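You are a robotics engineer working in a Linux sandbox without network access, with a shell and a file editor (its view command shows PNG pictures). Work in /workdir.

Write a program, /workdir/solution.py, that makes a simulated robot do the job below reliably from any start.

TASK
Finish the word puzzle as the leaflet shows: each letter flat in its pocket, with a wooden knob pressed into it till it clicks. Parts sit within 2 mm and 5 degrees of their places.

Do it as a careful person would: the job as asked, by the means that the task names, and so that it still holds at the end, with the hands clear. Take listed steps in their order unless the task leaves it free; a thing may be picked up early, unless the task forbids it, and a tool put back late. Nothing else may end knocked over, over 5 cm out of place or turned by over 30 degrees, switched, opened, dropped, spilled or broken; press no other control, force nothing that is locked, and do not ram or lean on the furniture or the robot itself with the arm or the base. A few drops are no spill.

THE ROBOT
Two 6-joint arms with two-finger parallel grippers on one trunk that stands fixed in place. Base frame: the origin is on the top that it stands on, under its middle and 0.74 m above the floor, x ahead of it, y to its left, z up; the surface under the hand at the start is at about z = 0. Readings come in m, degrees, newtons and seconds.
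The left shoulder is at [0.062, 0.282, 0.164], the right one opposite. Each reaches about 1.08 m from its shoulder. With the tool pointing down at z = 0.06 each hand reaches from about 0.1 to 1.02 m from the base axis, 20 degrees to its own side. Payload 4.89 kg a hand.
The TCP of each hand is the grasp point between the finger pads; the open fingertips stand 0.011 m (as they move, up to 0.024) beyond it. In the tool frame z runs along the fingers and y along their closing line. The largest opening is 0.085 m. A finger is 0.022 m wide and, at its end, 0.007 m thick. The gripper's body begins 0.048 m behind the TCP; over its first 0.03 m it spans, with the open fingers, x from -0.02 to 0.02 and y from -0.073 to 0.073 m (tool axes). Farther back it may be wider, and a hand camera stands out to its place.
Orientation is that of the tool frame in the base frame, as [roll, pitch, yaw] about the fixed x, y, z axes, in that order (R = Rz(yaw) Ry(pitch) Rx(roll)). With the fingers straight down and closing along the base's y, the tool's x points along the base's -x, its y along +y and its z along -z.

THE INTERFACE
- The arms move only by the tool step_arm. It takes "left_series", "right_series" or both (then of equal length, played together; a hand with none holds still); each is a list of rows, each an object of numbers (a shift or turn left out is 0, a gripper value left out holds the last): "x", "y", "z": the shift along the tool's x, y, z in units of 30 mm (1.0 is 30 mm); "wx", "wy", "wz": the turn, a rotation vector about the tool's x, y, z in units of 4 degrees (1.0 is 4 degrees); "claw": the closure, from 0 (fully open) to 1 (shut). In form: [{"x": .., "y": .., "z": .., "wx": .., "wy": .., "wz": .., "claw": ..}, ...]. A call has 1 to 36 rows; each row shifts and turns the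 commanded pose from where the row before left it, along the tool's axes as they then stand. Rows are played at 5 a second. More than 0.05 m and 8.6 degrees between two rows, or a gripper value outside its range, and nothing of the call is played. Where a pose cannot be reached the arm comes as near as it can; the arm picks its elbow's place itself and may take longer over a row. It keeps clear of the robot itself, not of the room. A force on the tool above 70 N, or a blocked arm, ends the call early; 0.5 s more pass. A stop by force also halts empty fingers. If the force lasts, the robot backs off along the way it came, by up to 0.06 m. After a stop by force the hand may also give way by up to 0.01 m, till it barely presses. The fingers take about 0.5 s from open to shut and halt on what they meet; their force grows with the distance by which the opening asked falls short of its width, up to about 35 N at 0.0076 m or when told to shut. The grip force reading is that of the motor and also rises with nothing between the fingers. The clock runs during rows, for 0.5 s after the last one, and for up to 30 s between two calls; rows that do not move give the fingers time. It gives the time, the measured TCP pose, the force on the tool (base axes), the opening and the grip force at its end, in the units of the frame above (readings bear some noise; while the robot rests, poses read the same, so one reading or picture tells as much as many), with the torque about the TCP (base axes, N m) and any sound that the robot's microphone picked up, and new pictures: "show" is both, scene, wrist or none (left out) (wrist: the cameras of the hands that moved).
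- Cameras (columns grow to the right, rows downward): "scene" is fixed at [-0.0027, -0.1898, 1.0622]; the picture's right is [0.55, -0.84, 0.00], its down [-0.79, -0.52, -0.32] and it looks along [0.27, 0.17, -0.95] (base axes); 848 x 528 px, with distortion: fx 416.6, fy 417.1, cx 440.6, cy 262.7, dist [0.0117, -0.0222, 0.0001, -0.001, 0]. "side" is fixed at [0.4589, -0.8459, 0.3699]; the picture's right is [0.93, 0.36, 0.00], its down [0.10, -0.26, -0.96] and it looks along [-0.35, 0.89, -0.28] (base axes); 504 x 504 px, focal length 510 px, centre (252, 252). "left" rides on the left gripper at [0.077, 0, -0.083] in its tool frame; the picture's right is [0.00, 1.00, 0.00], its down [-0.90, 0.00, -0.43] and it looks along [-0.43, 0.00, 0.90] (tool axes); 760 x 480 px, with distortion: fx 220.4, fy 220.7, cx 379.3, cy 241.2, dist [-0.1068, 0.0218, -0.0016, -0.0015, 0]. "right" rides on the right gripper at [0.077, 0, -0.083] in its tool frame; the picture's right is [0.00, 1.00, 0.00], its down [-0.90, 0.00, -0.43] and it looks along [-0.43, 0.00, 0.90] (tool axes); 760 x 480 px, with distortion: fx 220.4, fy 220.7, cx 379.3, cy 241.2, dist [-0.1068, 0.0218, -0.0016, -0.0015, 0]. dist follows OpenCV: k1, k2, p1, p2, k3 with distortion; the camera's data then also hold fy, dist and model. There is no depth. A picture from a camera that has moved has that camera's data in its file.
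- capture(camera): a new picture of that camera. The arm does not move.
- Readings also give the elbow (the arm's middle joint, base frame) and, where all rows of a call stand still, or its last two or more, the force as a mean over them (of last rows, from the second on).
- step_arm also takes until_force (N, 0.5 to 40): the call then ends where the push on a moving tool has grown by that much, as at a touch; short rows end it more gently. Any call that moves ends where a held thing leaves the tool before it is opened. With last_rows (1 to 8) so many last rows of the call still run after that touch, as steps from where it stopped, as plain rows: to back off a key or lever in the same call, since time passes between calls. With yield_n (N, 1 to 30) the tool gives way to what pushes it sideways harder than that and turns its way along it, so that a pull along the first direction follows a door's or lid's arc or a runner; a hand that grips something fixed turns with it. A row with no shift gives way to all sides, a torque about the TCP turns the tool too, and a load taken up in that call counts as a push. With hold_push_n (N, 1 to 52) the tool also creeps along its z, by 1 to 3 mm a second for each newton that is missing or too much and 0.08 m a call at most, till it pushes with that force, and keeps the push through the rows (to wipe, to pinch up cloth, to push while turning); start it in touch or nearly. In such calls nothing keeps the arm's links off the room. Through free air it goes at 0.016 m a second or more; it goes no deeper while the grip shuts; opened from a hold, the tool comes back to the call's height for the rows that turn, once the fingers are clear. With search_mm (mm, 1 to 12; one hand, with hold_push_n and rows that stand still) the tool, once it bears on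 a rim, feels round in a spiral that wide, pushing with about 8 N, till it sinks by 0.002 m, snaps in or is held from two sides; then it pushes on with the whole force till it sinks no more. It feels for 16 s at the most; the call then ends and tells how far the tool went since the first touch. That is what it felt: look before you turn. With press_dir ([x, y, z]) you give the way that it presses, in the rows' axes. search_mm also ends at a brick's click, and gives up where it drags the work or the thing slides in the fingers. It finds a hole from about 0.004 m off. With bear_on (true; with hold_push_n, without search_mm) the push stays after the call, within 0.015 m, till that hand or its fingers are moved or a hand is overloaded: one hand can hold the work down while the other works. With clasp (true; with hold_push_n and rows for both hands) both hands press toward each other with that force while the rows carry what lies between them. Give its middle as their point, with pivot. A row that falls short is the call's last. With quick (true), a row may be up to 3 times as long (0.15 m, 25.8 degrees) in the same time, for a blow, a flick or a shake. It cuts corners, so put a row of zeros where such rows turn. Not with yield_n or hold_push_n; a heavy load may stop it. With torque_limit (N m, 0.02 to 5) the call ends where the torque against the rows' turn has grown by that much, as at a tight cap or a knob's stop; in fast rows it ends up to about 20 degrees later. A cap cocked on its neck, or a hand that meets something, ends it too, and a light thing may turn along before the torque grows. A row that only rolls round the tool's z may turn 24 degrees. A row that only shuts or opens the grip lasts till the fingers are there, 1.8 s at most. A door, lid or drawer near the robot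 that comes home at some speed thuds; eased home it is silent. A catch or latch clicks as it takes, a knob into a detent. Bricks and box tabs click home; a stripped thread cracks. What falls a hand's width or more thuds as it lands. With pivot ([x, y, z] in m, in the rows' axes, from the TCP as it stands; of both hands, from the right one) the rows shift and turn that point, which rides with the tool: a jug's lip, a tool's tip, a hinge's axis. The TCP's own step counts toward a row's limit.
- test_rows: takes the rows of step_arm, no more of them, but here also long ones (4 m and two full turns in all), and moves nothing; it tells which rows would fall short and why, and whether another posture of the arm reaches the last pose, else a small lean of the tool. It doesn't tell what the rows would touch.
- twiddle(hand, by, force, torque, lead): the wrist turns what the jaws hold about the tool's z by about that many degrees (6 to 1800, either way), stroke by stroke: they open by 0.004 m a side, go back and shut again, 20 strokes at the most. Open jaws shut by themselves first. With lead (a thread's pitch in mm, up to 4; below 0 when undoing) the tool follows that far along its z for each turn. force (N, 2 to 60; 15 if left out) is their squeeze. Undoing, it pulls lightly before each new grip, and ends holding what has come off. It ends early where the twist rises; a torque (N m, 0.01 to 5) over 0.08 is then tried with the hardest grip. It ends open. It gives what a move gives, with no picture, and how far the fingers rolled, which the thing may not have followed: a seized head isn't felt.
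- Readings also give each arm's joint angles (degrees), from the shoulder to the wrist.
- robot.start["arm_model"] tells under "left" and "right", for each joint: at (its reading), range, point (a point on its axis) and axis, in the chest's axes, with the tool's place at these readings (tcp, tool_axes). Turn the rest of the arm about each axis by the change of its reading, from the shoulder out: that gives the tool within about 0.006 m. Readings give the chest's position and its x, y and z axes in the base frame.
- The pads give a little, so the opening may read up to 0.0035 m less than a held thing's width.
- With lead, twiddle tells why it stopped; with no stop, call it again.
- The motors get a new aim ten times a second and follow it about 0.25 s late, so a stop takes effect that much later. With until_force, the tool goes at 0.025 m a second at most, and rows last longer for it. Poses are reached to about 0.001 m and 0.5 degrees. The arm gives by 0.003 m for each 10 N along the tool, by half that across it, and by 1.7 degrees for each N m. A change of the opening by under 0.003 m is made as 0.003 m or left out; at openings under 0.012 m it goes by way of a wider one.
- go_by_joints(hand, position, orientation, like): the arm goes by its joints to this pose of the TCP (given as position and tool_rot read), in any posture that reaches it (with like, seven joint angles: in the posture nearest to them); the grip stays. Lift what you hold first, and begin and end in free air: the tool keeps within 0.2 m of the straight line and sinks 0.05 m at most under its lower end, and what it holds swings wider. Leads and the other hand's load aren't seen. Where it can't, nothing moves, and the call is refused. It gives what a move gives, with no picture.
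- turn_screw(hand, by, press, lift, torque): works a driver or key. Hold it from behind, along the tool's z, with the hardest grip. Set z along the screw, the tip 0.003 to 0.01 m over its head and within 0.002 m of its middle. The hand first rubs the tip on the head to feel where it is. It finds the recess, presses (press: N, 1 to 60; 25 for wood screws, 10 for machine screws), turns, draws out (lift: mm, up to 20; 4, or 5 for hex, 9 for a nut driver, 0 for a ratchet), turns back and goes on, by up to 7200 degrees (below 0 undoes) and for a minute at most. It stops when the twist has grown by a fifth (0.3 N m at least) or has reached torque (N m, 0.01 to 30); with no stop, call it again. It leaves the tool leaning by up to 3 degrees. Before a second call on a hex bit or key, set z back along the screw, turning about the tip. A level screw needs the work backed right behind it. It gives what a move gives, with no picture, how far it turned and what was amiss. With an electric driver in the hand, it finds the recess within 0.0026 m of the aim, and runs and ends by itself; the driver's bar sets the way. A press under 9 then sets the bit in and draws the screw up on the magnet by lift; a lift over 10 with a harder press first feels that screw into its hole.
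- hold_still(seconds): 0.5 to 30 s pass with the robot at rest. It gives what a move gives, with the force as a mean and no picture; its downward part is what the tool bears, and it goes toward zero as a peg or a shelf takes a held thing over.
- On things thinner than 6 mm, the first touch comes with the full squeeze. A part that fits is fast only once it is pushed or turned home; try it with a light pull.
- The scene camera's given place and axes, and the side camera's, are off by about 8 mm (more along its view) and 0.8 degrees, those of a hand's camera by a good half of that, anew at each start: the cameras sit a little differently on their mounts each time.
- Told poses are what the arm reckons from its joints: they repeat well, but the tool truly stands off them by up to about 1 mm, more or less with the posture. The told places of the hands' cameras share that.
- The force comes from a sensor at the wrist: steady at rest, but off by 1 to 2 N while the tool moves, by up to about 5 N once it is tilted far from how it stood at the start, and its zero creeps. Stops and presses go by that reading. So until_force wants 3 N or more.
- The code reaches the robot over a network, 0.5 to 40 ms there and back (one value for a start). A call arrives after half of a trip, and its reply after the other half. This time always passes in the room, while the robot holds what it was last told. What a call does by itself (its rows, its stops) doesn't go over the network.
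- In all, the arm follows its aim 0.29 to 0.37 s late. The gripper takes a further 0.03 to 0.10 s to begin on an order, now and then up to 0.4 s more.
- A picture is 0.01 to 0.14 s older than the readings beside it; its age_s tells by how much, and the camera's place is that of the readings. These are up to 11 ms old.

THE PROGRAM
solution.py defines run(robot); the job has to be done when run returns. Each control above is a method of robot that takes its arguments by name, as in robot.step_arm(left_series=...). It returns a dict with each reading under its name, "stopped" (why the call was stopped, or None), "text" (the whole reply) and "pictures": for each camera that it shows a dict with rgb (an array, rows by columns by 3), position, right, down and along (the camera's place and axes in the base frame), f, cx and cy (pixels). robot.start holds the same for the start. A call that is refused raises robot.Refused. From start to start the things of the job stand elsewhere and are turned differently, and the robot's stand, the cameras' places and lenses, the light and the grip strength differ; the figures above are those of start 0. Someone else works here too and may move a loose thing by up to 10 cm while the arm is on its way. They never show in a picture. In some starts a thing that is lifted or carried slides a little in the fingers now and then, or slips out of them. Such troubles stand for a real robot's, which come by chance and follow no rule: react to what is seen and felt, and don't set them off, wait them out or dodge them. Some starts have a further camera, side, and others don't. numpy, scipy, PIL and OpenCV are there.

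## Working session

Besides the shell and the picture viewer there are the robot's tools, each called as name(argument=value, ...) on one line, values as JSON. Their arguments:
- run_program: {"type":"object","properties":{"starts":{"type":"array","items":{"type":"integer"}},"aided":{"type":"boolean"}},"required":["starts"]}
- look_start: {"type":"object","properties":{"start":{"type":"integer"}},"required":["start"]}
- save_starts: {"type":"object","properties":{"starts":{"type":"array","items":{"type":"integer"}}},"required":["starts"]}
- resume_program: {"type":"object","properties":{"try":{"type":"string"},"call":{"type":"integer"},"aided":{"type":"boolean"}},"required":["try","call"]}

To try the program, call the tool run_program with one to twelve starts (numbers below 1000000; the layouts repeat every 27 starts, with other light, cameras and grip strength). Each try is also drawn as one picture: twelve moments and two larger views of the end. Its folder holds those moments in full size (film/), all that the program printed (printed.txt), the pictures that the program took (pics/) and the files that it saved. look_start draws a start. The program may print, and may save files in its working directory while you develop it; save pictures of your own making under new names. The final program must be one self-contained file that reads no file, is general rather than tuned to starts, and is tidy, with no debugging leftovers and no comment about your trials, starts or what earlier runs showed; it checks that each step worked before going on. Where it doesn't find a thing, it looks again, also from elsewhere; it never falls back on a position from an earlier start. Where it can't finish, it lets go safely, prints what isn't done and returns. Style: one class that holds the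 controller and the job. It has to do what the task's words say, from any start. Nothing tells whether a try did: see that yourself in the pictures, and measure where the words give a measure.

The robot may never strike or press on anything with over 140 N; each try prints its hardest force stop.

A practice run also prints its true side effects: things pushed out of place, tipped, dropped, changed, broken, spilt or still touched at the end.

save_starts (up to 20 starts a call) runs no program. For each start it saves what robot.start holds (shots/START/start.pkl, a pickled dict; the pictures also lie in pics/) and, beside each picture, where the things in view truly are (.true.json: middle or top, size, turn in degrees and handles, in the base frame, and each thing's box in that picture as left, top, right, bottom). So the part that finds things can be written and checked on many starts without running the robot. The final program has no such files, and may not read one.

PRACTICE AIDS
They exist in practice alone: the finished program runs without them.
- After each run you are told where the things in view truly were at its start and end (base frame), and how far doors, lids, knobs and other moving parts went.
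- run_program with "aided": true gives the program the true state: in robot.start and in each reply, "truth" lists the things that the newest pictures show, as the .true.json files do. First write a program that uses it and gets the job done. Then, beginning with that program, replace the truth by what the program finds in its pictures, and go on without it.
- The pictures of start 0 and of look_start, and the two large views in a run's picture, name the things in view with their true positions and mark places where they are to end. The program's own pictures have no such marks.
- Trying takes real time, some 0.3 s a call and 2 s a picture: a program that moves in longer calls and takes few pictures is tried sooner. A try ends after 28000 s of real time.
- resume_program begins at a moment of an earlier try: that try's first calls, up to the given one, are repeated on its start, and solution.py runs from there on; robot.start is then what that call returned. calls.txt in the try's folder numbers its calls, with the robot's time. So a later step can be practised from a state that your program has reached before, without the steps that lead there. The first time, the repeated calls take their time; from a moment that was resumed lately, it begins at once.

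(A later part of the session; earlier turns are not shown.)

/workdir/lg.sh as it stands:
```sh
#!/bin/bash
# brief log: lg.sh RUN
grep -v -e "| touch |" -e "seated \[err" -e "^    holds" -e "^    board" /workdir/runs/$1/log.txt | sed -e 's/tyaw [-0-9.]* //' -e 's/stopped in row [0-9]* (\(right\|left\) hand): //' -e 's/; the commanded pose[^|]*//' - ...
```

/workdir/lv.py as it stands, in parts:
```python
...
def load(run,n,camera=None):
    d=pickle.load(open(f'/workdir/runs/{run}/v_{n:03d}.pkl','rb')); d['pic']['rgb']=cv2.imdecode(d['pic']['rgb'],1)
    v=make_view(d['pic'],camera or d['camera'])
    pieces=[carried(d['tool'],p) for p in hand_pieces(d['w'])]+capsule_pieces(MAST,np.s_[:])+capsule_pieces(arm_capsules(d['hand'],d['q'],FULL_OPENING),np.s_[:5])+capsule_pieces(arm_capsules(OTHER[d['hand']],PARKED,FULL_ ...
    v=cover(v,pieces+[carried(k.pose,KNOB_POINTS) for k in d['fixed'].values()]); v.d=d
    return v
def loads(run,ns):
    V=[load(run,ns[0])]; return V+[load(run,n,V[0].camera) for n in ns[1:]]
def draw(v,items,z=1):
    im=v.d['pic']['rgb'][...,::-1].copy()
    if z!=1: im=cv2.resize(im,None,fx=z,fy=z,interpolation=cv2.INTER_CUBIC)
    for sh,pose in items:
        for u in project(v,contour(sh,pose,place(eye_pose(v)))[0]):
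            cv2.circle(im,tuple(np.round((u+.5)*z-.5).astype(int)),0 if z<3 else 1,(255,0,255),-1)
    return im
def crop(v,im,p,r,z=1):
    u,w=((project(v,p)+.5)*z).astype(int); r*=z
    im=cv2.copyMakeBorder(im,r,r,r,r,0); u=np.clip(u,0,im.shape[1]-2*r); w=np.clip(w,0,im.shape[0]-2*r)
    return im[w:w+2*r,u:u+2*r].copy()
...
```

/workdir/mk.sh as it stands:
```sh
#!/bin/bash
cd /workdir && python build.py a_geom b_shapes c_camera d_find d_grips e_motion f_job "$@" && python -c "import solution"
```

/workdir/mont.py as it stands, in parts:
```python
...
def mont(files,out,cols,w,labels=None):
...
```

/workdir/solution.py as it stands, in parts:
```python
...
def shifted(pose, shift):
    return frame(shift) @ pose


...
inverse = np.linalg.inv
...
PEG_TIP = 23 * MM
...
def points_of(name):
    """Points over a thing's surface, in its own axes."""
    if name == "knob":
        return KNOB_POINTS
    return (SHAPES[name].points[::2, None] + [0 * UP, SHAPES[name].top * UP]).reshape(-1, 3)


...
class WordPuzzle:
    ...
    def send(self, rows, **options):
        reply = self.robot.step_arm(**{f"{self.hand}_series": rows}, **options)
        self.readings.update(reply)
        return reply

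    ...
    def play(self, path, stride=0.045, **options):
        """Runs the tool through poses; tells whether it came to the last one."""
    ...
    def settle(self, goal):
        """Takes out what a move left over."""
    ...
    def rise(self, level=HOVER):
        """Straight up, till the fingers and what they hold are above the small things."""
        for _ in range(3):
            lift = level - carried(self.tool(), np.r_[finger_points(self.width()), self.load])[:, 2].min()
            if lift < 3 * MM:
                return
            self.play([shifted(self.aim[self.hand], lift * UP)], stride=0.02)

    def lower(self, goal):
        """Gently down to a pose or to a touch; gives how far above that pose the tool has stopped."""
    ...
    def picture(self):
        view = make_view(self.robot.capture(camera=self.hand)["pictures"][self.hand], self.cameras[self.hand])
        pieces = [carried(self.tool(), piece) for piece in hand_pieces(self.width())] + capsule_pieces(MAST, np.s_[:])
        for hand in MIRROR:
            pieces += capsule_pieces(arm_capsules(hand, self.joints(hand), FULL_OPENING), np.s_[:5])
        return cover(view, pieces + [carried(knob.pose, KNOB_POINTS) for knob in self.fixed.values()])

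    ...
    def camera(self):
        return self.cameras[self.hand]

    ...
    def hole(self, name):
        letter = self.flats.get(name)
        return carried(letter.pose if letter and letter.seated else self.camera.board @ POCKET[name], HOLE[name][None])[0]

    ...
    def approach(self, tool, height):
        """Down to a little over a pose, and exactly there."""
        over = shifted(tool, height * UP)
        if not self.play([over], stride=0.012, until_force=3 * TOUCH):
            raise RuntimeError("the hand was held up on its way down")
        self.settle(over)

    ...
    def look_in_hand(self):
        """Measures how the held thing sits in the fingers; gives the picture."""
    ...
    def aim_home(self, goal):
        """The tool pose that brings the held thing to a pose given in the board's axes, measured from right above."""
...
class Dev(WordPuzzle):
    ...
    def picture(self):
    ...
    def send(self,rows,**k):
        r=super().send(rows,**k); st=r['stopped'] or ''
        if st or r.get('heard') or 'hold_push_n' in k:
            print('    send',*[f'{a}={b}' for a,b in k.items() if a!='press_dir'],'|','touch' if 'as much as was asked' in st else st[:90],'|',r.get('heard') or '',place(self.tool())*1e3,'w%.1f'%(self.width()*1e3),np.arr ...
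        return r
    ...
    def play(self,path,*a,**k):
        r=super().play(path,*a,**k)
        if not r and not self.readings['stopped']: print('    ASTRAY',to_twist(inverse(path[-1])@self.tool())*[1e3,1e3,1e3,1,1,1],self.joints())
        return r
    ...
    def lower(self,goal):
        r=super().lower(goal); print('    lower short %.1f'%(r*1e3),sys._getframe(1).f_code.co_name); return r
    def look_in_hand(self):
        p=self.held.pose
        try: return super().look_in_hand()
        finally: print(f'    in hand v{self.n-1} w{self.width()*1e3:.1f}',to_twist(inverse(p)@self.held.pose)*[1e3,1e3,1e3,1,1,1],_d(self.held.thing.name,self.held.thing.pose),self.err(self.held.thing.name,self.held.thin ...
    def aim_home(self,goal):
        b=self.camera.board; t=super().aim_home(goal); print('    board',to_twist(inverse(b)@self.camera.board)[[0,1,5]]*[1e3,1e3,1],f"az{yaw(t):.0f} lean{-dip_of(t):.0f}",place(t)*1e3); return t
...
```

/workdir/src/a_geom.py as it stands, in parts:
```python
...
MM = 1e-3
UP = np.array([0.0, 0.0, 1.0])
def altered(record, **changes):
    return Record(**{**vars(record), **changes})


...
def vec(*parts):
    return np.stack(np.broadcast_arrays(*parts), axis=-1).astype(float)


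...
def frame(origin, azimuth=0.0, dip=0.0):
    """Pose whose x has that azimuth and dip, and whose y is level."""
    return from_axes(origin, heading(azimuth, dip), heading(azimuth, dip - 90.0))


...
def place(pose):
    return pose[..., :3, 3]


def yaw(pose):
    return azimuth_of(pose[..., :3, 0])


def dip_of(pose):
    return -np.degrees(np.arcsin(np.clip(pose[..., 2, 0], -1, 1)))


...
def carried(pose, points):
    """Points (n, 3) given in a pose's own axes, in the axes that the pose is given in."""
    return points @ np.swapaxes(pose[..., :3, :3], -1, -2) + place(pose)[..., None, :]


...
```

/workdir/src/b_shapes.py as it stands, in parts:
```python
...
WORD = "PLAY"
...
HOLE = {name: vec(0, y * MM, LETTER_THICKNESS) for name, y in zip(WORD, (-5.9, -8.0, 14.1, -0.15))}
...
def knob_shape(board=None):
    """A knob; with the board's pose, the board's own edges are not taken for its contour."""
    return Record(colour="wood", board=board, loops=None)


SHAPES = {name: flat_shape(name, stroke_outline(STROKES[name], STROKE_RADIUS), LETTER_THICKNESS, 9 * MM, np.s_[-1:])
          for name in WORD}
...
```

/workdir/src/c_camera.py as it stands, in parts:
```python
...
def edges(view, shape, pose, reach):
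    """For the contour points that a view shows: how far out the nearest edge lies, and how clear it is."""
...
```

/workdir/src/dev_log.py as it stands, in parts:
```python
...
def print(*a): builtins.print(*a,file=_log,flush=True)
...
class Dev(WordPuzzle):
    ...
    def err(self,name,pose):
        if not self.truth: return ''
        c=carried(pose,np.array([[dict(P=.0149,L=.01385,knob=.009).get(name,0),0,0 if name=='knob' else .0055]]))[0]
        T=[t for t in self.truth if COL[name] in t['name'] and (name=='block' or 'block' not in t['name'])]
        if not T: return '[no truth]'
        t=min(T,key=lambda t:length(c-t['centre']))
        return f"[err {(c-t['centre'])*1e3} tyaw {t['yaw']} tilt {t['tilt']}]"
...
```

View /workdir/start0/pics/000_scene.png

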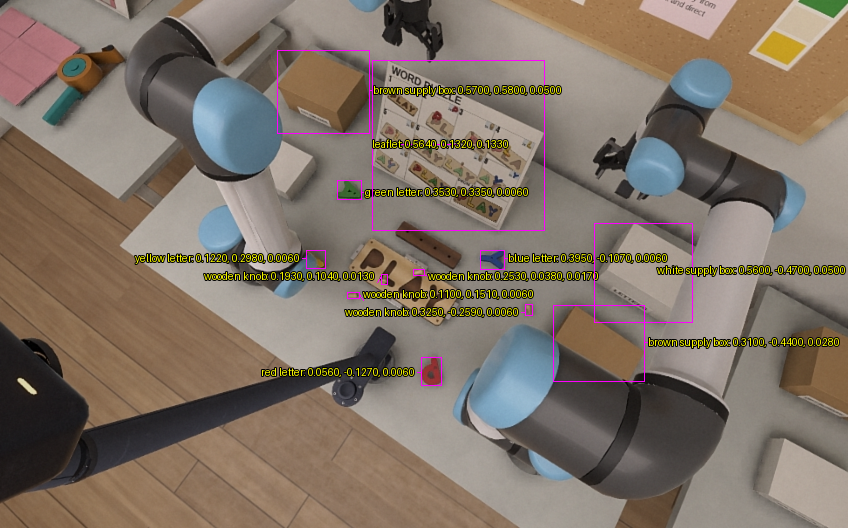

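```bash
cd /workdir && ./lg.sh 015_start26 130 | head -120
```

```text
 <cali 0.97>calibrate right 5 B(214.2,59.8,0.0 y-90.0 d-0.0 r0.0) [-5.2 -3.8 1.2 -0. 0.1 0. ]
scan 11 P(254.6,-201.2,0.0 y-66.4 d0.0 r0.0) L(254.5,268.4,0.0 y95.1 d0.0 r0.0) A(247.7,383.2,0.0 y-125.6 d0.0 r0.0) Y(417.5,-93.5
inspect [ 260.1 -209.2 5.5] v11-13 t59.9
 P(254.8,-199.9,-0.0 y-66.3 d0.0 r0.0) [err [-0.2 -0.5 -0.5] tilt 0]
take right P(254.8,-199.9,-0.0 y-66.3 d0.0 r0.0) az-156 lean0 w45.3 open57.3 cost0.4 v14
 <come 0.94> lower short -0.4 take
 <look 0.94> <look 0.94> in hand v15 w45.2 [-0.7 -1.6 -0. 0.2 0. -0.1] P(213.2,173.6,55.1 y-90.2 d0.2 r0.2) [err [-1.9 -0.3 -0.5] 
 lower short 2.7 lay_in
inspect [215.8 163.9 11.2] v16-18 t96.5
inspect [123.2 283.8 7. ] v19-21 t104.0
 knob(125.6,281.3,7.4 y140.0 d7.4) [err [-0.2 0. 0.2] tilt 83]
take right knob(125.6,281.3,7.4 y140.0 d7.4) az140 lean52 w15.0 open27.0 cost3.2 v22
 <come 0.98> lower short -0.7 take
 <look 0.93> <look 0.96> in hand v23 w14.5 [ 0.4 -0.3 -0. -0. 0.1 -0.5] knob(209.4,173.7,88.5 y47.5 d89.3) [err [-0.5 -0.2 0.5] ti
 lower short 2.9 stand_in
 send hold_push_n=8 | | [193.7 177.3 52.3] w14.5 [ 0. -2.4 6.9]
 <stan 0.84> <stan 0.85>inspect [208.3 173.5 29.4] v24-26 t144.2
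 knob(207.9,173.7,37.7 y74.0 d84.8) [err [-0.9 0.4 -0.2] tilt 3]
press P
 lower short 6.4 press
 send hold_push_n=22 | | snap [209.6 175.5 61.2] w0.0 [ 0. -2. 16.9]
 ASTRAY [ 0.4 -0.9 8.8 0.2 0.1 -0.1] [ 63.4 26. 101.5 127.8 90.2 78.3]
PRESSED P True 160.6
inspect [260.7 275.8 5.5] v27-29 t166.1
 L(255.4,269.6,-0.0 y94.9 d0.0 r0.0) [err [ 0.2 0.4 -0.5] tilt 0]
take right L(255.4,269.6,-0.0 y94.9 d0.0 r0.0) az-175 lean0 w15.5 open27.5 cost0.8 v30
 <come 0.91> lower short 0.4 take
 <look 0.00> <look 0.00> in hand v31 w15.5 [-1.3 0.3 -0.1 0.3 0. -1.2] L(214.1,110.7,56.5 y-91.4 d-0.1 r0.2) [err [-0.2 0.9 0.1] t
Setback at the L: a part has shifted in the fingers.
 lower short 0.1 recover
inspect [263. 274.4 5.5] v32-34 t203.6
 L(256.8,269.4,-0.0 y94.8 d0.0 r0.0) [err [-0.3 0.2 -0.5] tilt 0]
take right L(256.8,269.4,-0.0 y94.8 d0.0 r0.0) az-175 lean0 w15.5 open27.5 cost0.8 v35
 <come 0.91> lower short -0.5 take
 <look 0.71> <look 0.00> in hand v36 w15.5 [-1.2 0. -0. 0.2 -0. -0.7] L(215.1,110.1,55.3 y-90.8 d-0.1 r0.2) [err [-0.1 0.3 -0.2] t
 lower short 2.6 lay_in
inspect [208.3 102.2 11. ] v37-39 t240.8
 L(215.1,109.9,7.8 y-90.7 d6.7 r-4.3) [err [0.3 0.5 0.6] tilt 0]
take right L(215.1,109.9,7.8 y-90.7 d6.7 r-4.3) az89 lean0 w65.0 open77.0 cost1.4 v40
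 <come 0.84> lower short 0.0 take
Setback at the L: the grip is not the one planned.
inspect [207.4 102.8 12.9] v41-43 t271.9
 L(215.2,108.2,5.0 y-90.1 d-6.1 r-0.0) [err [ 0.2 -0. 1. ] tilt 0]
 knob(256.7,162.7,19.0 y82.8 d6.9) [err [46.8 -2.4 -6.1] tilt 2]
inspect [257.7 170.6 18. ] v44-46 t277.6
inspect [375.2 199.8 7. ] v47-49 t283.3
 knob(383.1,206.9,7.6 y-148.1 d6.7) [err [-0.5 0.2 0.5] tilt 83]
take right knob(383.1,206.9,7.6 y-148.1 d6.7) az-148 lean38 w15.0 open27.0 cost6.6 v50
 <come 0.98> lower short -0.1 take
 <look 0.59> <look 0.59> in hand v51 w14.5 [-0.1 0.3 0. -0. 0.1 1.8] knob(206.7,108.8,88.8 y98.4 d87.9) [err [-0.3 -0.8 0.8] tilt 
 lower short 3.9 stand_in
 send hold_push_n=8 | | [226.7 109.1 47.4] w14.5 [-1.2 0.4 6.7]
 <stan 0.37> <stan 0.36>inspect [208. 109.1 30.9] v52-54 t324.6
 knob(224.3,114.0,23.7 y-170.3 d6.2) [err [-0.5 -0.5 0.7] tilt 83]
 knob(256.5,150.4,19.0 y84.6 d6.8) [err [ 46.3 -14.7 -6.1] tilt 2]
take right knob(224.3,114.0,23.7 y-170.3 d6.2) az-170 lean0 w15.0 open27.0 cost1.4 v55
 <come 0.77> lower short 0.9 take
 lower short 4.9 set_down
inspect [288.2 270.2 6.4] v56-58 t357.9
 knob(296.0,270.9,7.5 y-178.1 d7.4) [err [-1. -0.4 -0.6] tilt 83]
take right knob(296.0,270.9,7.5 y-178.1 d7.4) az-178 lean52 w15.0 open27.0 cost3.2 v59
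 <come 0.98> lower short 0.0 take
 <look 0.89> <look 0.90> in hand v60 w14.5 [ 0.1 0.2 -0. 0. 0.1 0.5] knob(206.5,108.9,89.0 y-178.2 d89.3) [err [-0.6 -1.1 1. ] til
 lower short 3.2 stand_in
 send hold_push_n=8 | | [212.4 124.5 51.9] w14.5 [ 0.1 -1.2 6.7]
inspect [208.1 109.1 30.1] v61-63 t397.4
 L(213.7,108.4,0.0 y-89.8 d-0.0 r0.0) [err [-2.3 -0.4 -5.5] tilt 0]
inspect [257.2 158.3 18. ] v64-66 t405.9
inspect [ 397.2 -216.2 7. ] v67-69 t414.7
 knob(393.9,-211.6,7.5 y-79.8 d6.8) [err [-0.6 0.6 0.4] tilt 83]
take right knob(393.9,-211.6,7.5 y-79.8 d6.8) az-80 lean45 w15.0 open27.0 cost4.3 v70
 <come 0.98> lower short -0.3 take
 <look 0.83> <look 0.83> in hand v71 w14.5 [ 0.4 0.1 -0. -0. -0.1 0.8] knob(207.6,109.7,87.7 y35.6 d89.2) [err [-0.3 -0.2 0.7] til
Setback at the L: the hand was held up on its way down.
 lower short -0.2 recover
inspect [ 395.6 -219.4 6.3] v72-74 t457.2
 knob(392.8,-207.5,7.8 y-82.2 d7.0) [err [-0.9 0.6 -0.3] tilt 83]
take right knob(392.8,-207.5,7.8 y-82.2 d7.0) az-82 lean45 w15.0 open27.0 cost4.3 v75
 <come 0.98> lower short 0.0 take
 <look 0.92> <look 0.92> in hand v76 w14.5 [ 0.2 0.3 -0. 0. -0. 1.1] knob(207.1,108.4,88.1 y33.9 d88.5) [err [-0.7 -0.5 0.1] tilt 
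Setback at the L: the hand was held up on its way down.
 lower short 0.5 recover
inspect [ 392.8 -215.6 7.3] v77-79 t497.9
 knob(390.2,-202.7,7.7 y-84.2 d6.6) [err [-0.9 0.4 -0.3] tilt 83]
take right knob(390.2,-202.7,7.7 y-84.2 d6.6) az-84 lean52 w15.0 open27.0 cost4.4 v80
 <come 0.98> lower short -0.0 take
 <look 0.00> <look 0.00> in hand v81 w14.5 [-0.2 0.1 -0. -0. -0. 0.3] knob(208.0,109.5,88.2 y-21.3 d89.7) [err [ 0.1 -0.6 0.2] til
Setback at the L: a part has shifted in the fingers.
 lower short 0.1 recover
inspect [ 392.9 -210.6 7. ] v82-84 t534.2
 knob(391.7,-203.2,8.0 y-84.6 d6.5) [err [-1.4 -0.1 -0. ] tilt 83]
take right knob(391.7,-203.2,8.0 y-84.6 d6.5) az-85 lean0 w15.0 open27.0 cost0.2 v85
 <come 0.98> lower short 0.1 take
 lower short 4.1 set_down
inspect [ 350.4 -210.6 6.5] v86-88 t557.5
 knob(350.3,-202.9,7.7 y-89.2 d7.0) [err [-0.6 0.1 -0.4] tilt 83]
take right knob(350.3,-202.9,7.7 y-89.2 d7.0) az-89 lean52 w15.0 open27.0 cost3.1 v89
 <come 0.98> lower short 0.4 take
 <look 0.88> <look 0.91> in hand v90 w14.5 [ 0.2 0.4 -0. 0. 0.1 1. ] knob(206.9,109.2,89.7 y56.3 d88.9) [err [-1. 0.3 0.7] tilt 1]
Setback at the L: the hand was held up on its way down.
 lower short 0.0 recover
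inspect [ 351.8 -211.6 6.7] v91-93 t597.5
 knob(350.6,-197.8,7.6 y-90.8 d7.1) [err [-1.6 0.3 -0.5] tilt 83]
take right knob(350.6,-197.8,7.6 y-90.8 d7.1) az-91 lean52 w15.0 open27.0 cost3.1 v94
 <come 0.98> lower short -0.5 take
 <look 0.00> <look 0.00> in hand v95 w14.5 [ 0.9 0. 0. 0. -0.1 0.2] knob(208.5,109.9,87.4 y-98.0 d89.8) [err [-0.5 -0.2 -0.6] tilt
Setback at the L: a part has shifted in the fingers.
 lower short -0.1 recover
inspect [ 352.6 -206.7 6.4] v96-98 t635.7
 knob(352.2,-198.5,7.7 y-91.9 d6.9) [err [-1.1 0.6 -0.4] tilt 83]
take right knob(352.2,-198.5,7.7 y-91.9 d6.9) az-92 lean52 w15.0 open27.0 cost3.2 v99
 <come 0.98> lower short -0.0 take
 <look 0.00> <look 0.00> in hand v100 w14.5 [ 0.6 0. 0. -0. -0.1 0.1] knob(208.4,110.2,88.7 y8.7 d90.0) [err [-0.6 -0.8 0.7] tilt 
Setback at the L: a part has shifted in the fingers.
 lower short 1.2 recover
inspect [ 353.4 -205.2 7.9] v101-103 t668.8
 knob(355.1,-197.8,7.8 y-94.5 d6.8) [err [-1.6 0.3 -0.3] tilt 83]
take right knob(355.1,-197.8,7.8 y-94.5 d6.8) az85 lean0 w15.0 open27.0 cost0.0 v104
 <come 0.98> lower short 0.8 take
 lower short 3.9 set_down
```

```bash
cd /workdir && ./lg.sh 015_start2 130 | head -130
```

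```text
 <cali 0.98>calibrate right 5 B(214.7,60.9,0.0 y-90.2 d0.0 r0.0) [ 0.6 -5.6 6.1 0.1 -0. 0.4]
scan 11 P(42.9,-78.8,0.0 y-77.8 d0.0 r0.0) L(70.0,198.5,0.0 y24.9 d0.0 r-0.0) A(286.7,325.9,0.0 y72.1 d-0.0 r-0.0) Y(376.6,-124.5,
 travel failed [ 85.7 -9.8 145.5 135.7 90. -94.3]
inspect [ 46.8 -87.8 5.5] v11-13 t61.0
 P(42.4,-79.9,-0.0 y-77.1 d0.0 r-0.0) [err [-0.2 0.6 -0.5] tilt 0]
 knob(97.4,-109.7,7.3 y-56.1 d7.9) [err [-0.7 0.9 0.1] tilt 83]
take right P(42.4,-79.9,-0.0 y-77.1 d0.0 r-0.0) az-167 lean42 w45.3 open57.3 cost4.7 v14
 <come 0.94> lower short -0.0 take
 <look 0.80> <look 0.92> in hand v15 w45.1 [-0.8 -0.1 -2. 2.9 1.9 1. ] P(215.5,174.3,51.3 y-89.0 d1.7 r2.8) [err [ 0.4 0.2 -0.6] t
 lower short 3.6 lay_in
inspect [217.3 164.5 12.2] v16-18 t96.2
inspect [ 101.8 -116.3 6.2] v19-21 t101.9
 knob(97.4,-108.8,7.5 y-55.8 d6.7) [err [-0.6 1.8 0.5] tilt 83]
take right knob(97.4,-108.8,7.5 y-55.8 d6.7) az-56 lean0 w15.0 open27.0 cost0.0 v22
 <come 0.98> lower short -0.2 take
 lower short 3.5 set_down
inspect [ 229.7 -181. 6.4] v23-25 t131.4
 knob(228.5,-173.9,7.5 y-89.3 d7.1) [err [-1.4 1.2 -0.6] tilt 83]
take right knob(228.5,-173.9,7.5 y-89.3 d7.1) az-89 lean52 w15.0 open27.0 cost3.1 v26
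 <come 0.98> lower short -0.6 take
 <look 0.54> <look 0.82> in hand v27 w14.3 [ 1.9 -1.6 -0.4 -0. 5.8 1.4] knob(206.7,174.1,86.1 y77.9 d84.3) [err [-1.1 -2. 2.2] til
 lower short 4.4 stand_in
 send hold_push_n=8 | | [210.8 160.3 55.6] w14.3 [ 1.8 -0.3 6.7]
 <stan 0.90> <stan 0.90>inspect [209.1 174.5 31.4] v28-30 t169.2
 knob(209.3,177.6,36.5 y-97.4 d84.3) [err [-0.8 1.7 -0.4] tilt 11]
press P
 lower short 7.2 press
 send hold_push_n=22 | | [209.7 180.2 65.9] w0.0 [ 0.1 0.1 18.4]
 send hold_push_n=36 | | [210.4 181.5 65.1] w0.0 [ 0.4 0.9 33.5]
 send hold_push_n=52 | | [211.9 184.2 64.1] w0.0 [ 0.7 2. 49.4]
 ASTRAY [ 1.6 1.3 9.7 -0.4 0.3 -0. ] [ 63.5 26.9 100.4 127.8 90. -26.4]
 ASTRAY [ 3.5 1.1 9.3 -0.2 0.4 -0. ] [ 63.5 26.6 100.6 127.3 90. -26.5]
PRESSED P False 192.2
 <stan 0.88> <stan 0.89>inspect [209.2 176.8 28.6] v31-33 t196.9
 knob(209.2,176.6,36.2 y-123.5 d86.1) [err [-1.1 1.1 0.2] tilt 8]
press P
 lower short 5.9 press
 send hold_push_n=22 | | [209.8 177.8 64.6] w0.0 [ 0.1 -2.1 18.7]
 send hold_push_n=36 | | [210.3 179.3 64.4] w0.0 [-1. -2.3 33.8]
 send hold_push_n=52 | | [211.1 181.1 63.7] w0.0 [-1.1 -1.6 49.4]
 ASTRAY [ 2.3 0.9 10.4 -0.3 0.4 0.1] [ 63.4 26.6 101. 128. 90.1 -27. ]
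 ASTRAY [ 1.9 0.9 10. -0.2 0.3 -0. ] [ 63.4 26.4 101.1 127.7 90. -27.1]
PRESSED P True 219.9
inspect [ 79.1 195.2 5.5] v34-36 t225.8
 L(70.4,198.1,-0.0 y25.4 d0.0 r-0.0) [err [-0. 1.1 -0.5] tilt 0]
take right L(70.4,198.1,-0.0 y25.4 d0.0 r-0.0) az-65 lean0 w15.5 open27.5 cost0.8 v37
 <come 0.85> lower short -0.3 take
 <look 0.71> <look 0.95> in hand v38 w15.7 [-0.8 -3.1 0.7 2.3 -1.9 0.3] L(211.3,111.2,55.4 y-89.9 d-2.1 r2.1) [err [-0.9 0.5 1.4] 
 lower short 5.3 lay_in
inspect [208. 103.4 13.9] v39-41 t259.4
inspect [365.7 212.9 7. ] v42-44 t267.3
 knob(362.1,222.4,7.9 y-69.1 d6.9) [err [0.2 0. 0.8] tilt 83]
 knob(398.9,149.8,7.6 y-92.2 d8.0) [err [-0.4 -0.1 0.4] tilt 83]
take right knob(362.1,222.4,7.9 y-69.1 d6.9) az-69 lean52 w15.0 open27.0 cost3.1 v45
 <come 0.98> lower short -0.6 take
 <look 0.75> <look 0.95> in hand v46 w14.3 [ 1.9 1.5 -0.3 -0. 2.5 -0.6] knob(206.4,110.9,86.6 y-116.3 d87.4) [err [-0.8 0.5 -0.4] 
 lower short 2.7 stand_in
 send hold_push_n=8 | | [219. 119.7 54.2] w14.3 [-2.5 -0.4 6.3]
inspect [207.4 110.2 29.7] v47-49 t301.6
 L(213.3,110.2,0.0 y-90.2 d-0.0 r0.0) [err [-2.7 1.3 -5.5] tilt 0]
Setback at the L: no grip can be had on a part.
 <stan 0.88> <stan 0.88>inspect [206.5 103.4 5.5] v50-52 t308.9
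 knob(207.3,109.6,38.1 y-170.7 d89.3) [err [-0.8 0.6 0.1] tilt 1]
press L
 lower short 7.1 press
 send hold_push_n=22 | | snap [207.7 110.1 62.1] w0.0 [-1.2 -1.3 16.6]
 ASTRAY [-0.2 1.2 8.3 -0.2 -0.1 0. ] [ 60.3 18.9 112.3 131.3 90. -134.9]
PRESSED L True 326.9
inspect [293.1 323.6 5.5] v53-55 t332.4
 A(287.0,325.4,0.0 y72.0 d0.0 r-0.0) [err [ 0. 0.4 -0.5] tilt 0]
take right A(287.0,325.4,0.0 y72.0 d0.0 r-0.0) az-41 lean0 w53.9 open65.9 cost0.4 v56
 <come 0.93> lower short -0.3 take
 <look 0.95> <look 0.95> in hand v57 w54.0 [-1.3 -2.3 0. 0.2 -0.3 -0.4] A(211.6,30.6,55.2 y-90.6 d-0.1 r0.1) [err [-0.4 0.6 -0.3] 
 lower short 3.5 lay_in
inspect [207.8 29.2 12. ] v58-60 t364.7
inspect [398.6 141.9 6.5] v61-63 t370.7
 knob(399.1,150.4,8.0 y-92.5 d6.8) [err [-0.2 0.5 0.9] tilt 83]
take right knob(399.1,150.4,8.0 y-92.5 d6.8) az-93 lean52 w15.0 open27.0 cost3.2 v64
 <come 0.98> lower short -0.2 take
 <look 0.92> <look 0.92> in hand v65 w14.3 [ 0.8 0.5 0. 0. -0.1 1.2] knob(228.8,29.2,88.7 y-177.6 d88.7) [err [-0.4 -0.8 0.7] tilt
 lower short 2.6 stand_in
 send hold_push_n=8 | | [229.6 45. 51.7] w14.3 [-2.6 -0.9 6.4]
 <stan 0.88> <stan 0.88>inspect [229.4 29.4 29.1] v66-68 t412.1
 knob(228.9,30.4,37.2 y-94.6 d89.0) [err [-0.1 1.2 0.2] tilt 4]
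press A
 lower short 5.7 press
 send hold_push_n=22 | | snap [229.6 30.7 62.2] w0.0 [-1.3 -2.7 18. ]
 ASTRAY [-0.1 -0.2 8.7 0.1 0.1 -0. ] [ 53.2 11. 123.2 134.2 89.9 158.2]
PRESSED A True 425.9
inspect [ 377.3 -118.9 5.5] v69-71 t431.4
 Y(377.8,-125.3,-0.0 y-6.7 d-0.0 r0.0) [err [-0.2 0.7 -0.5] tilt 0]
take right Y(377.8,-125.3,-0.0 y-6.7 d-0.0 r0.0) az-97 lean0 w15.5 open27.5 cost0.4 v72
 <come 0.91> lower short -0.3 take
 <look 0.00> <look 0.00> in hand v73 w15.7 [-0.7 -2.1 -0.1 -0.2 0. -1. ] Y(212.0,-32.6,54.3 y-91.4 d-0.1 r-0.3) [err [-1. 0.4 -0.2
Setback at the Y: a part has shifted in the fingers.
 lower short 1.2 recover
inspect [ 379.7 -121.6 6.7] v74-76 t468.0
 Y(378.5,-125.3,0.0 y-7.3 d0.0 r0.0) [err [-1.5 0.7 -0.5] tilt 0]
take right Y(378.5,-125.3,0.0 y-7.3 d0.0 r0.0) az-97 lean0 w15.5 open27.5 cost0.4 v77
 <come 0.91> lower short -0.1 take
 <look 0.00> <look 0.00> in hand v78 w15.7 [-0.5 -1.7 -0.1 -0.3 -0. -0.1] Y(212.3,-34.5,55.5 y-89.9 d-0.0 r-0.6) [err [-0.6 0.5 -0
Setback at the Y: a part has shifted in the fingers.
 lower short 0.3 recover
inspect [ 378.6 -120.2 5.9] v79-81 t499.3
 Y(377.3,-123.7,-0.0 y-6.4 d0.0 r-0.0) [err [-0.7 0.3 -0.5] tilt 0]
take right Y(377.3,-123.7,-0.0 y-6.4 d0.0 r-0.0) az-96 lean0 w15.5 open27.5 cost1.4 v82
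 <come 0.91> lower short 0.7 take
 <look 0.00> <look 0.00> in hand v83 w15.7 [ 0.2 -2. -0. 0. 0. -2.3] Y(211.9,-35.8,55.1 y-92.2 d0.2 r0.2) [err [-0.2 0.2 0.6] tilt
Setback at the Y: a part has shifted in the fingers.
 lower short 1.5 recover
inspect [ 376.9 -119.5 7. ] v84-86 t531.7
 Y(375.0,-123.4,0.0 y-6.5 d-0.0 r-0.0) [err [-1. 0.6 -0.5] tilt 0]
take right Y(375.0,-123.4,0.0 y-6.5 d-0.0 r-0.0) az154 lean0 w68.1 open80.1 cost2.7 v87
 <come 0.90> lower short 0.1 take
 send | the held thing left the tool| [ 384. -123.6 71.6] w22.7 [0.2 0. 1. ]
Setback at the Y: a part has slipped out.
inspect [ 376. -117. 40.] v88-90 t554.9
 Y(386.4,-124.5,-0.0 y5.2 d0.0 r-0.0) [err [-0.6 0.5 -0.5] tilt 0]
take right Y(386.4,-124.5,-0.0 y5.2 d0.0 r-0.0) az95 lean0 w15.5 open27.5 cost0.9 v91
 <come 0.94> lower short 0.4 take
 <look 0.79> <look 0.83> in hand v92 w15.7 [-0.7 -2.2 -0.2 -0.2 0.1 -0.9] Y(212.0,-34.5,54.8 y-90.9 d0.2 r-0.5) [err [-1.9 0.5 -0.
 lower short 2.7 lay_in
inspect [220.6 -34.9 11.3] v93-95 t593.4
inspect [393.7 44.9 7. ] v96-98 t601.0
 knob(390.2,46.0,7.9 y-15.5 d6.0) [err [-0.2 0.6 0.9] tilt 83]
take right knob(390.2,46.0,7.9 y-15.5 d6.0) az-15 lean52 w15.0 open22.0 cost5.5 v99
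 <come 0.98> lower short -0.2 take
 <look 0.84> <look 0.78> in hand v100 w14.3 [ 0.9 0.3 0. 0. -0.1 0.9] knob(215.5,-35.9,89.9 y18.9 d89.3) [err [0.6 0.2 0.9] tilt 1
 lower short 5.1 stand_in
 send hold_push_n=8 | | [222.5 -48.9 54. ] w14.3 [1.4 0.4 6.6]
```

```bash
cd /workdir && cat mont.py && cat > u1.py <<'E'
from lv import *
cases=[('015_start1',[53,54,55],(260.2,245.8,18.9),1.3),('015_start1',[106,107,108],(295.2,117.1,18.7),-47.6),('015_start26',[41,42,43],(256.7,162.7,19),82.8),('015_start1',[141,142,143],(298.5,194.6,18.8),-51.3)]
ims=[]
for run,ns,p,y in cases:
    V=loads(run,ns); pose=frame(np.array(p)*MM,y,7)
    for v in V: ims.append(crop(v,draw(v,[(knob_shape(),pose)],3),place(pose),60,3))
mont(ims,'v/a.png',3,360,list(range(12)))
E
python u1.py
```

```text
import cv2,sys,numpy as np
def mont(files,out,cols,w,labels=None):
    ims=[]
    for i,f in enumerate(files):
        im=cv2.imread(f) if isinstance(f,str) else f
        h=int(im.shape[0]*w/im.shape[1]); im=cv2.resize(im,(w,h),interpolation=cv2.INTER_AREA if w<im.shape[1] else cv2.INTER_CUBIC)
        if labels: cv2.putText(im,str(labels[i]),(5,20),0,.6,(0,0,255),2)
        ims.append(im)
    H=max(i.shape[0] for i in ims)
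    ims=[cv2.copyMakeBorder(i,0,H-i.shape[0],0,0,0) for i in ims]
    while len(ims)%cols: ims.append(np.zeros_like(ims[0]))
    cv2.imwrite(out,np.vstack([np.hstack(ims[i:i+cols]) for i in range(0,len(ims),cols)]))
if __name__=='__main__':
    mont(sys.argv[4:],sys.argv[1],int(sys.argv[2]),int(sys.argv[3]),[f.split('/')[1][:8]+'/'+f.split('/')[-1][:-4] for f in sys.argv[4:]])
```

View /workdir/v/a.png

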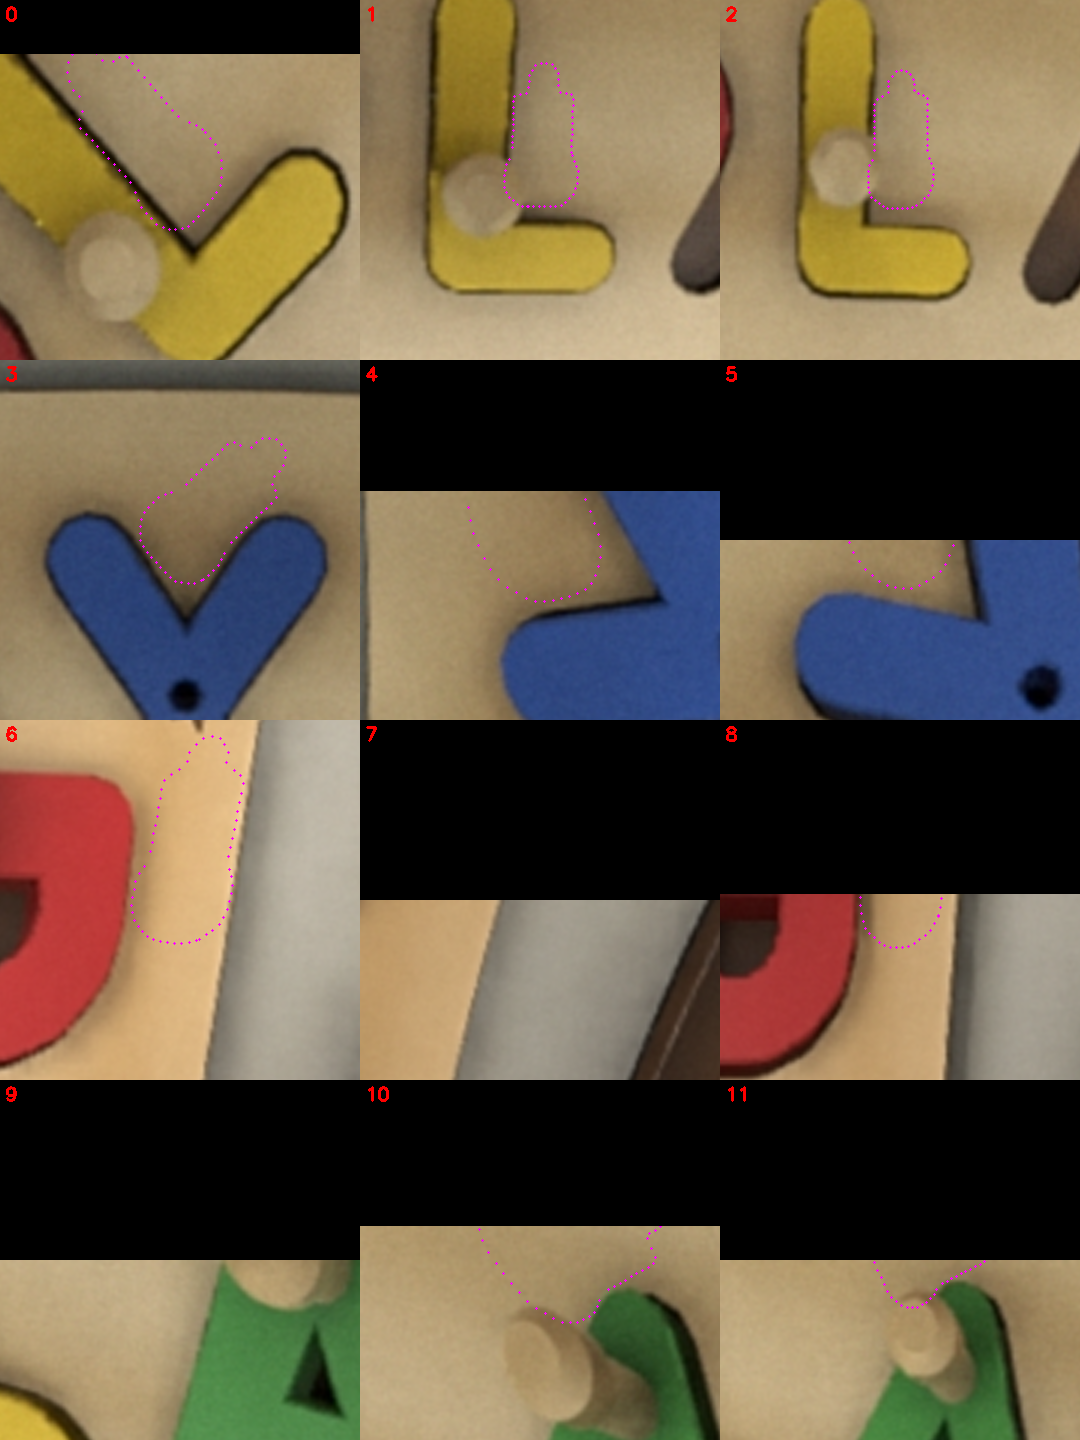

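```bash
cd /workdir && cat > u2.py <<'E'
from lv import *
import re,glob
COL=dict(P='red l',L='yellow l',A='green l',Y='blue l')
for f in sorted(glob.glob('runs/01[45]*/log.txt')):
    run=f.split('/')[1]; L=open(f).read().split('\n')
    for i,l in enumerate(L):
        if 'stand_in' in l:
            j=max(k for k in range(i) if 'in hand v' in L[k]); n=int(re.search(r'in hand v(\d+)',L[j])[1])
            d=pickle.load(open(f'runs/{run}/v_{n:03d}.pkl','rb')); name=WORD[len(d['fixed'])]
            e=np.array(re.search(r'err \[([^\]]*)\]',L[j])[1].split(),float)
            T=[t for t in d['truth'] if COL[name] in t['name']]
            if not T: continue
            t=T[0]; tp=frame(np.array(t['centre']),t['yaw'])@frame(vec(-dict(P=.0149,L=.01385).get(name,0),0,-.0055))
            he=(carried(d['flats'][name].pose,HOLE[name][None])[0]-carried(tp,HOLE[name][None])[0])*1e3
            R=frame(0*UP,yaw(d['tool']))[:3,:3]
            z=[float(re.findall(r'\[([^\]]*)\]',x)[0].split()[2]) for x in L[j+1:i+2] if 'send' in x]
            nxt=' '.join(L[i+2:i+5])
            print(run[4:],n,name,'lean',round(-dip_of(d['tool'])),'knob',e@R,'hole',he@R,'miss',((he-e)@R)[:2],l.split()[2],'sink %.1f'%(z[-2]-z[-1]) if len(z)>1 else '',re.findall(r'knob\([^)]* d([-\d.]+)\) +\[err[^\]]*\] tyaw \S+ tilt (\d+)',nxt)[:1])
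E
python u2.py; grep -h -A3 "lower short.*press" runs/01[45]*/log.txt | grep -v ASTRAY | grep -v PRESSED | grep -B2 -A1 "=36" | cut -c1-100 | head -20
```

```text
start2 26 P lean -30 knob [ 0.6 -0.6  1.3] hole [-0.54 -0.04 -0.5 ] miss [-1.13  0.56] 3.4 sink 4.3 []
start2 42 L lean -31 knob [0.57 0.28 1.  ] hole [-0.37  0.63 -0.5 ] miss [-0.94  0.35] 3.8 sink 5.9 [('-82.4', '5')]
start2 81 A lean -32 knob [ 0.  -0.3  0.5] hole [ 0.66  1.12 -0.5 ] miss [0.65 1.42] 4.9 sink 4.5 []
start0 27 P lean -30 knob [ 0.12 -0.34 -0.6 ] hole [ 0.74 -0.88 -0.5 ] miss [ 0.62 -0.54] 2.6 sink 0.8 [('83.0', '5')]
start1 23 P lean -31 knob [-1.1  1.2 -0.4] hole [-1.62  1.49 -0.5 ] miss [-0.52  0.29] 2.9 sink 0.5 [('88.8', '1')]
start1 52 L lean -31 knob [-0.12  0.19  0.5 ] hole [-0.67  1.19 -0.5 ] miss [-0.55  1.  ] 3.5 sink 0.6 [('88.4', '1')]
start1 97 A lean -30 knob [-1.5   0.21  1.2 ] hole [-0.36 -1.18 -0.5 ] miss [ 1.14 -1.39] 3.1 sink 1.2 [('88.5', '2')]
start1 140 Y lean -37 knob [-0.81  0.59  0.9 ] hole [ 0.81  1.09 -0.5 ] miss [1.62 0.5 ] 2.2 sink 0.3 [('86.6', '3')]
start2 27 P lean -31 knob [ 2.  -1.1  2.2] hole [-0.44  0.49 -0.5 ] miss [-2.44  1.59] 4.4 sink 0.1 [('84.3', '11')]
start2 46 L lean -31 knob [-0.21  0.92 -0.4 ] hole [ 0.66  1.08 -0.5 ] miss [0.87 0.16] 2.7 sink 0.1 []
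start2 65 A lean -31 knob [-0.8  0.4  0.7] hole [ 1.29 -0.03 -0.5 ] miss [ 2.09 -0.43] 2.6 sink 0.5 [('89.0', '4')]
start2 100 Y lean -32 knob [0.13 0.62 0.9 ] hole [-1.1  -0.06 -0.5 ] miss [-1.23 -0.68] 5.1 sink 0.1 [('74.2', '22')]
start2 113 Y lean -31 knob [-0.42  0.14  0.5 ] hole [ 133.26 -123.44    4.5 ] miss [ 133.68 -123.58] 0.1  [('87.4', '0')]
start2 147 Y lean -32 knob [ 0.31 -0.06  0.6 ] hole [-0.93 -0.5  -0.51] miss [-1.24 -0.43] 4.4 sink 0.1 []
start26 23 P lean -31 knob [0.43 0.32 0.5 ] hole [ 0.2   0.85 -0.5 ] miss [-0.23  0.54] 2.9 sink 0.6 [('84.8', '3')]
start26 51 L lean -46 knob [-0.32 -0.79  0.8 ] hole [ 0.44  0.84 -0.5 ] miss [0.76 1.64] 3.9 sink 0.1 [('6.2', '83')]
start26 60 L lean -31 knob [-1.22  0.29  1.  ] hole [-0.02 -0.44 -0.5 ] miss [ 1.2  -0.73] 3.2 sink 0.1 []
start3 27 P lean -30 knob [0.36 1.99 0.6 ] hole [ 0.67  1.15 -0.5 ] miss [ 0.31 -0.85] 4.4 sink 0.4 [('9.9', '83')]
start3 36 P lean -31 knob [ 0.01 -1.39  0.4 ] hole [ 0.2  -1.33 -0.5 ] miss [0.19 0.06] 3.8 sink 0.3 [('0.6', '90')]
    lower short 6.7 press
    send hold_push_n=22 |  |  [212.9 223.4  65.3] w0.0 [-0.6 -1.3 18.6]
    send hold_push_n=36 |  | snap [211.8 223.6  62.9] w0.0 [-3.3 -5.2 33.3]
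--
    lower short 7.2 press
    send hold_push_n=22 |  |  [209.7 180.2  65.9] w0.0 [ 0.1  0.1 18.4]
    send hold_push_n=36 |  |  [210.4 181.5  65.1] w0.0 [ 0.4  0.9 33.5]
    send hold_push_n=52 |  |  [211.9 184.2  64.1] w0.0 [ 0.7  2.  49.4]
--
    lower short 5.9 press
    send hold_push_n=22 |  |  [209.8 177.8  64.6] w0.0 [ 0.1 -2.1 18.7]
    send hold_push_n=36 |  |  [210.3 179.3  64.4] w0.0 [-1.  -2.3 33.8]
    send hold_push_n=52 |  |  [211.1 181.1  63.7] w0.0 [-1.1 -1.6 49.4]
```

```bash
cd /workdir && head -5 runs/015_start1/calls.txt | cut -c1-200; grep -n capture runs/015_start1/calls.txt | sed -n 22,26p | cut -c1-200; cat build.py; ls runs/015_start1 | grep -v "^v_"; ls runs/015_start1/pics | head -3; du -sh runs; df -h . | tail -1
```

```text
1 1.7 s step_arm
2 5.0 s step_arm
3 7.1 s step_arm
4 12.4 s step_arm
5 14.4 s step_arm
63:63 102.9 s capture
65:65 111.0 s capture
73:73 125.4 s capture
83:83 139.9 s capture
85:85 141.6 s capture
import sys
parts=sys.argv[1:]
open('solution.py','w').write(''.join(open(f'src/{p}.py').read() for p in parts))
calls.txt
film
film.png
log.txt
pics
printed.txt
solution.py
000_left.json
000_left.png
000_right.json
1.9G	runs
/dev/vda        252G  3.6G   78G   5% /
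```

```bash
cd /workdir && cat > xp.py <<'E'
# xp.py RUN N [expfile]: build a solution that restores the state saved with picture N (resume at the call printed)
import sys,pickle,base64,zlib,subprocess
run,n=sys.argv[1],int(sys.argv[2])
d=pickle.load(open(f'runs/{run}/v_{n:03d}.pkl','rb')); d.pop('pic')
caps=[l.split()[0] for l in open(f'runs/{run}/calls.txt') if 'capture' in l]
first=min(int(f[2:5]) for f in __import__('os').listdir(f'runs/{run}') if f.startswith('v_'))
ns=len([f for f in __import__('os').listdir(f'runs/{run}') if f.startswith('v_')])
subprocess.run(['./mk.sh','dev_log'],check=True)
s=open('solution.py').read()+f'''
import base64,zlib
_S=pickle.loads(zlib.decompress(base64.b64decode({base64.b64encode(zlib.compress(pickle.dumps(d)))!r})))
def restore(robot):
    c=Dev(robot); d=_S; c.hand=d['hand']; c.cameras.update(d.get('cameras',{{}})); c.cameras[c.hand]=d['camera']; c.n={n}+1
    for k in ('flats','knobs','fixed','furniture','held'): setattr(c,k,d[k])
    c.opening[c.hand]=0.0 if c.held else d['w']
    if c.held: c.load=carried(c.held.pose,points_of(c.held.thing.name))
    return c
def run(robot):
    c=restore(robot); t=time.process_time()
    try: experiment(c)
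    except Exception: print(traceback.format_exc()); builtins.print('CRASH',traceback.format_exc()[-300:])
    builtins.print('done',''.join(c.fixed),'t',c.readings['time_s'],'pics',c.n)
'''+(open(sys.argv[3]).read() if len(sys.argv)>3 else 'def experiment(c): c.resume()\n')
open('solution.py','w').write(s); print('resume at call',caps[n-first+len(caps)-ns])
E
cat > x1.py <<'E'
def experiment(c):
    goal=frame(c.hole('P')+PEG_TIP*UP,yaw(c.tool()@c.held.pose),90)
    tool=c.aim_home(inverse(c.camera.board)@goal)
    R=frame(0*UP,yaw(tool))[:3,:3]
    c.approach(tool,6*MM)
    for x,y in [(0,0),(-6,0),(-4,0),(-3,0),(-2,0),(-1,0),(0,0),(1,0),(2,0),(3,0),(4,0),(6,0),(0,-5),(0,-3),(0,-2),(0,-1),(0,0),(0,1),(0,2),(0,3),(0,5),(0,0)]:
        t=shifted(tool,R@vec(x,y,0)*MM)
        c.play([shifted(t,3*MM*UP)]); c.settle(shifted(t,3*MM*UP))
        p0=(place(c.tool())-place(tool))@R*1e3
        c.lower(shifted(t,-4*MM*UP)); p1=(place(c.tool())-place(tool))@R*1e3; f1=np.array(c.readings['right_wrist_force'])@R
        r=c.send([{}]*5,hold_push_n=8,press_dir=(-c.tool()[2,:3]).tolist()); c.aim[c.hand]=c.tool()
        print('RES',x,y,p0,p1,f1,(place(c.tool())-place(tool))@R*1e3,np.array(r['right_wrist_force'])@R,np.array(r['right_torque'])@R*1e3)
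        c.play([shifted(c.tool(),5*MM*UP)])
    c.picture()
    c.rise(); c.look_in_hand()
E
python xp.py 015_start1 23 x1.py
```

```text
resume at call 73
```

resume_program(try="015_start1", call=73, aided=true)

```text
start 1: the program ran to its end; ended at 128 s after 2 calls; force stops 0; side effects: puzzle p knob is still touched; picture: runs/016_start1/film.png
truly, at the start (base frame, m): red letter middle [0.113, -0.002, 0.006], turned 92.0 degrees; yellow letter middle [0.456, 0.186, 0.006], turned 177.0 degrees; green letter middle [0.445, 0.444, 0.006], turned 171.0 degrees; blue letter middle [0.342, -0.01, 0.006], turned -152.0 degrees; wooden knob middle [0.23, 0.002, 0.006], turned -126.0 degrees; wooden knob middle [0.154, 0.325, 0.006], turned -108.0 degrees; wooden knob middle [0.243, 0.166, 0.016], turned -32.0 degrees; wooden knob middle [0.271, 0.448, 0.006], turned -148.0 degrees; leaflet middle [0.629, 0.234, 0.133], turned -98.0 degrees; knob block middle [0.385, 0.21, 0.009], turned -90.0 degrees; white supply box middle [0.35, 0.71, 0.028], turned -87.0 degrees; puzzle board middle [0.265, 0.21, 0.006], turned -90.0 degrees; brown supply box middle [0.62, 0.73, 0.05], turned -85.0 degrees; brown supply box middle [0.36, -0.29, 0.028], turned -94.0 degrees
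truly, at the end (base frame, m): red letter middle [0.265, 0.308, 0.011], turned -90.0 degrees; yellow letter middle [0.456, 0.186, 0.006], turned 177.0 degrees; green letter middle [0.445, 0.444, 0.006], turned 171.0 degrees; blue letter middle [0.342, -0.01, 0.006], turned -152.0 degrees; wooden knob middle [0.261, 0.324, 0.079], turned -20.0 degrees; wooden knob middle [0.154, 0.325, 0.006], turned -108.0 degrees; wooden knob middle [0.281, 0.182, 0.011], turned 66.0 degrees; wooden knob middle [0.271, 0.448, 0.006], turned -148.0 degrees; puzzle board middle [0.265, 0.21, 0.006], turned -90.0 degrees; knob block middle [0.385, 0.21, 0.009], turned -90.0 degrees; leaflet middle [0.629, 0.234, 0.133], turned -98.0 degrees; white supply box middle [0.35, 0.71, 0.028], turned -87.0 degrees
CRASH ~~~~~~~~~~~~~^^
  File "solution.py", line 1583, in look_in_hand
    try: return super().look_in_hand()
                ~~~~~~~~~~~~~~~~~~~~^^
  File "solution.py", line 1338, in look_in_hand
    raise RuntimeError("a part has shifted in the fingers")
RuntimeError: a part has shifted in the fingers

done  t 128.1 pics 25
```

```bash
cd /workdir && head -5 runs/016_start1/log.txt | cut -c1-200; cat > u3.py <<'E'
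from lv import *
ims=[]
for run,n in [('015_start1',23),('016_start1',24),('015_start1',47),('015_start1',121),('015_start26',31),('015_start2',73)]:
    v=load(run,n); h=v.d['held']; pose=v.d['tool']@h.pose; sh=knob_shape(v.camera.board) if h.thing.name=='knob' else SHAPES[h.thing.name]
    im=draw(v,[(sh,pose)],3); m=cv2.resize(v.open,None,fx=3,fy=3,interpolation=0); 
    for c in cv2.findContours((m>.5).astype(np.uint8),cv2.RETR_LIST,1)[0]: cv2.polylines(im,[c],True,(0,255,0))
    print(edges(v,sh,pose,1.5*MM).share, edges(v,altered(sh,board=None),pose,1.5*MM).share)
    ims.append(crop(v,im,place(pose),60 if h.thing.name=='knob' else 110,3))
mont(ims,'v/a.png',3,400,list(range(12)))
E
python u3.py
```

```text
 <look 0.00> <look 0.00>    in hand v24 w14.4 [ 0.1  0.7  0.   0.  -0.1  2. ] knob(261.4,325.0,88.7 y55.5 d88.3) [err [0.6 1.2 0.7] tyaw -20.0 tilt 1]
Traceback (most recent call last):
  File "solution.py", line 1609, in run
    try: experiment(c)
         ~~~~~~~~~~^^^
0.3559322033898305 0.3559322033898305
0.2033898305084746 0.2033898305084746
0.15254237288135594 0.15254237288135594
0.2542372881355932 0.2542372881355932
0.3153846153846154 0.3153846153846154
0.2109375 0.2109375
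```

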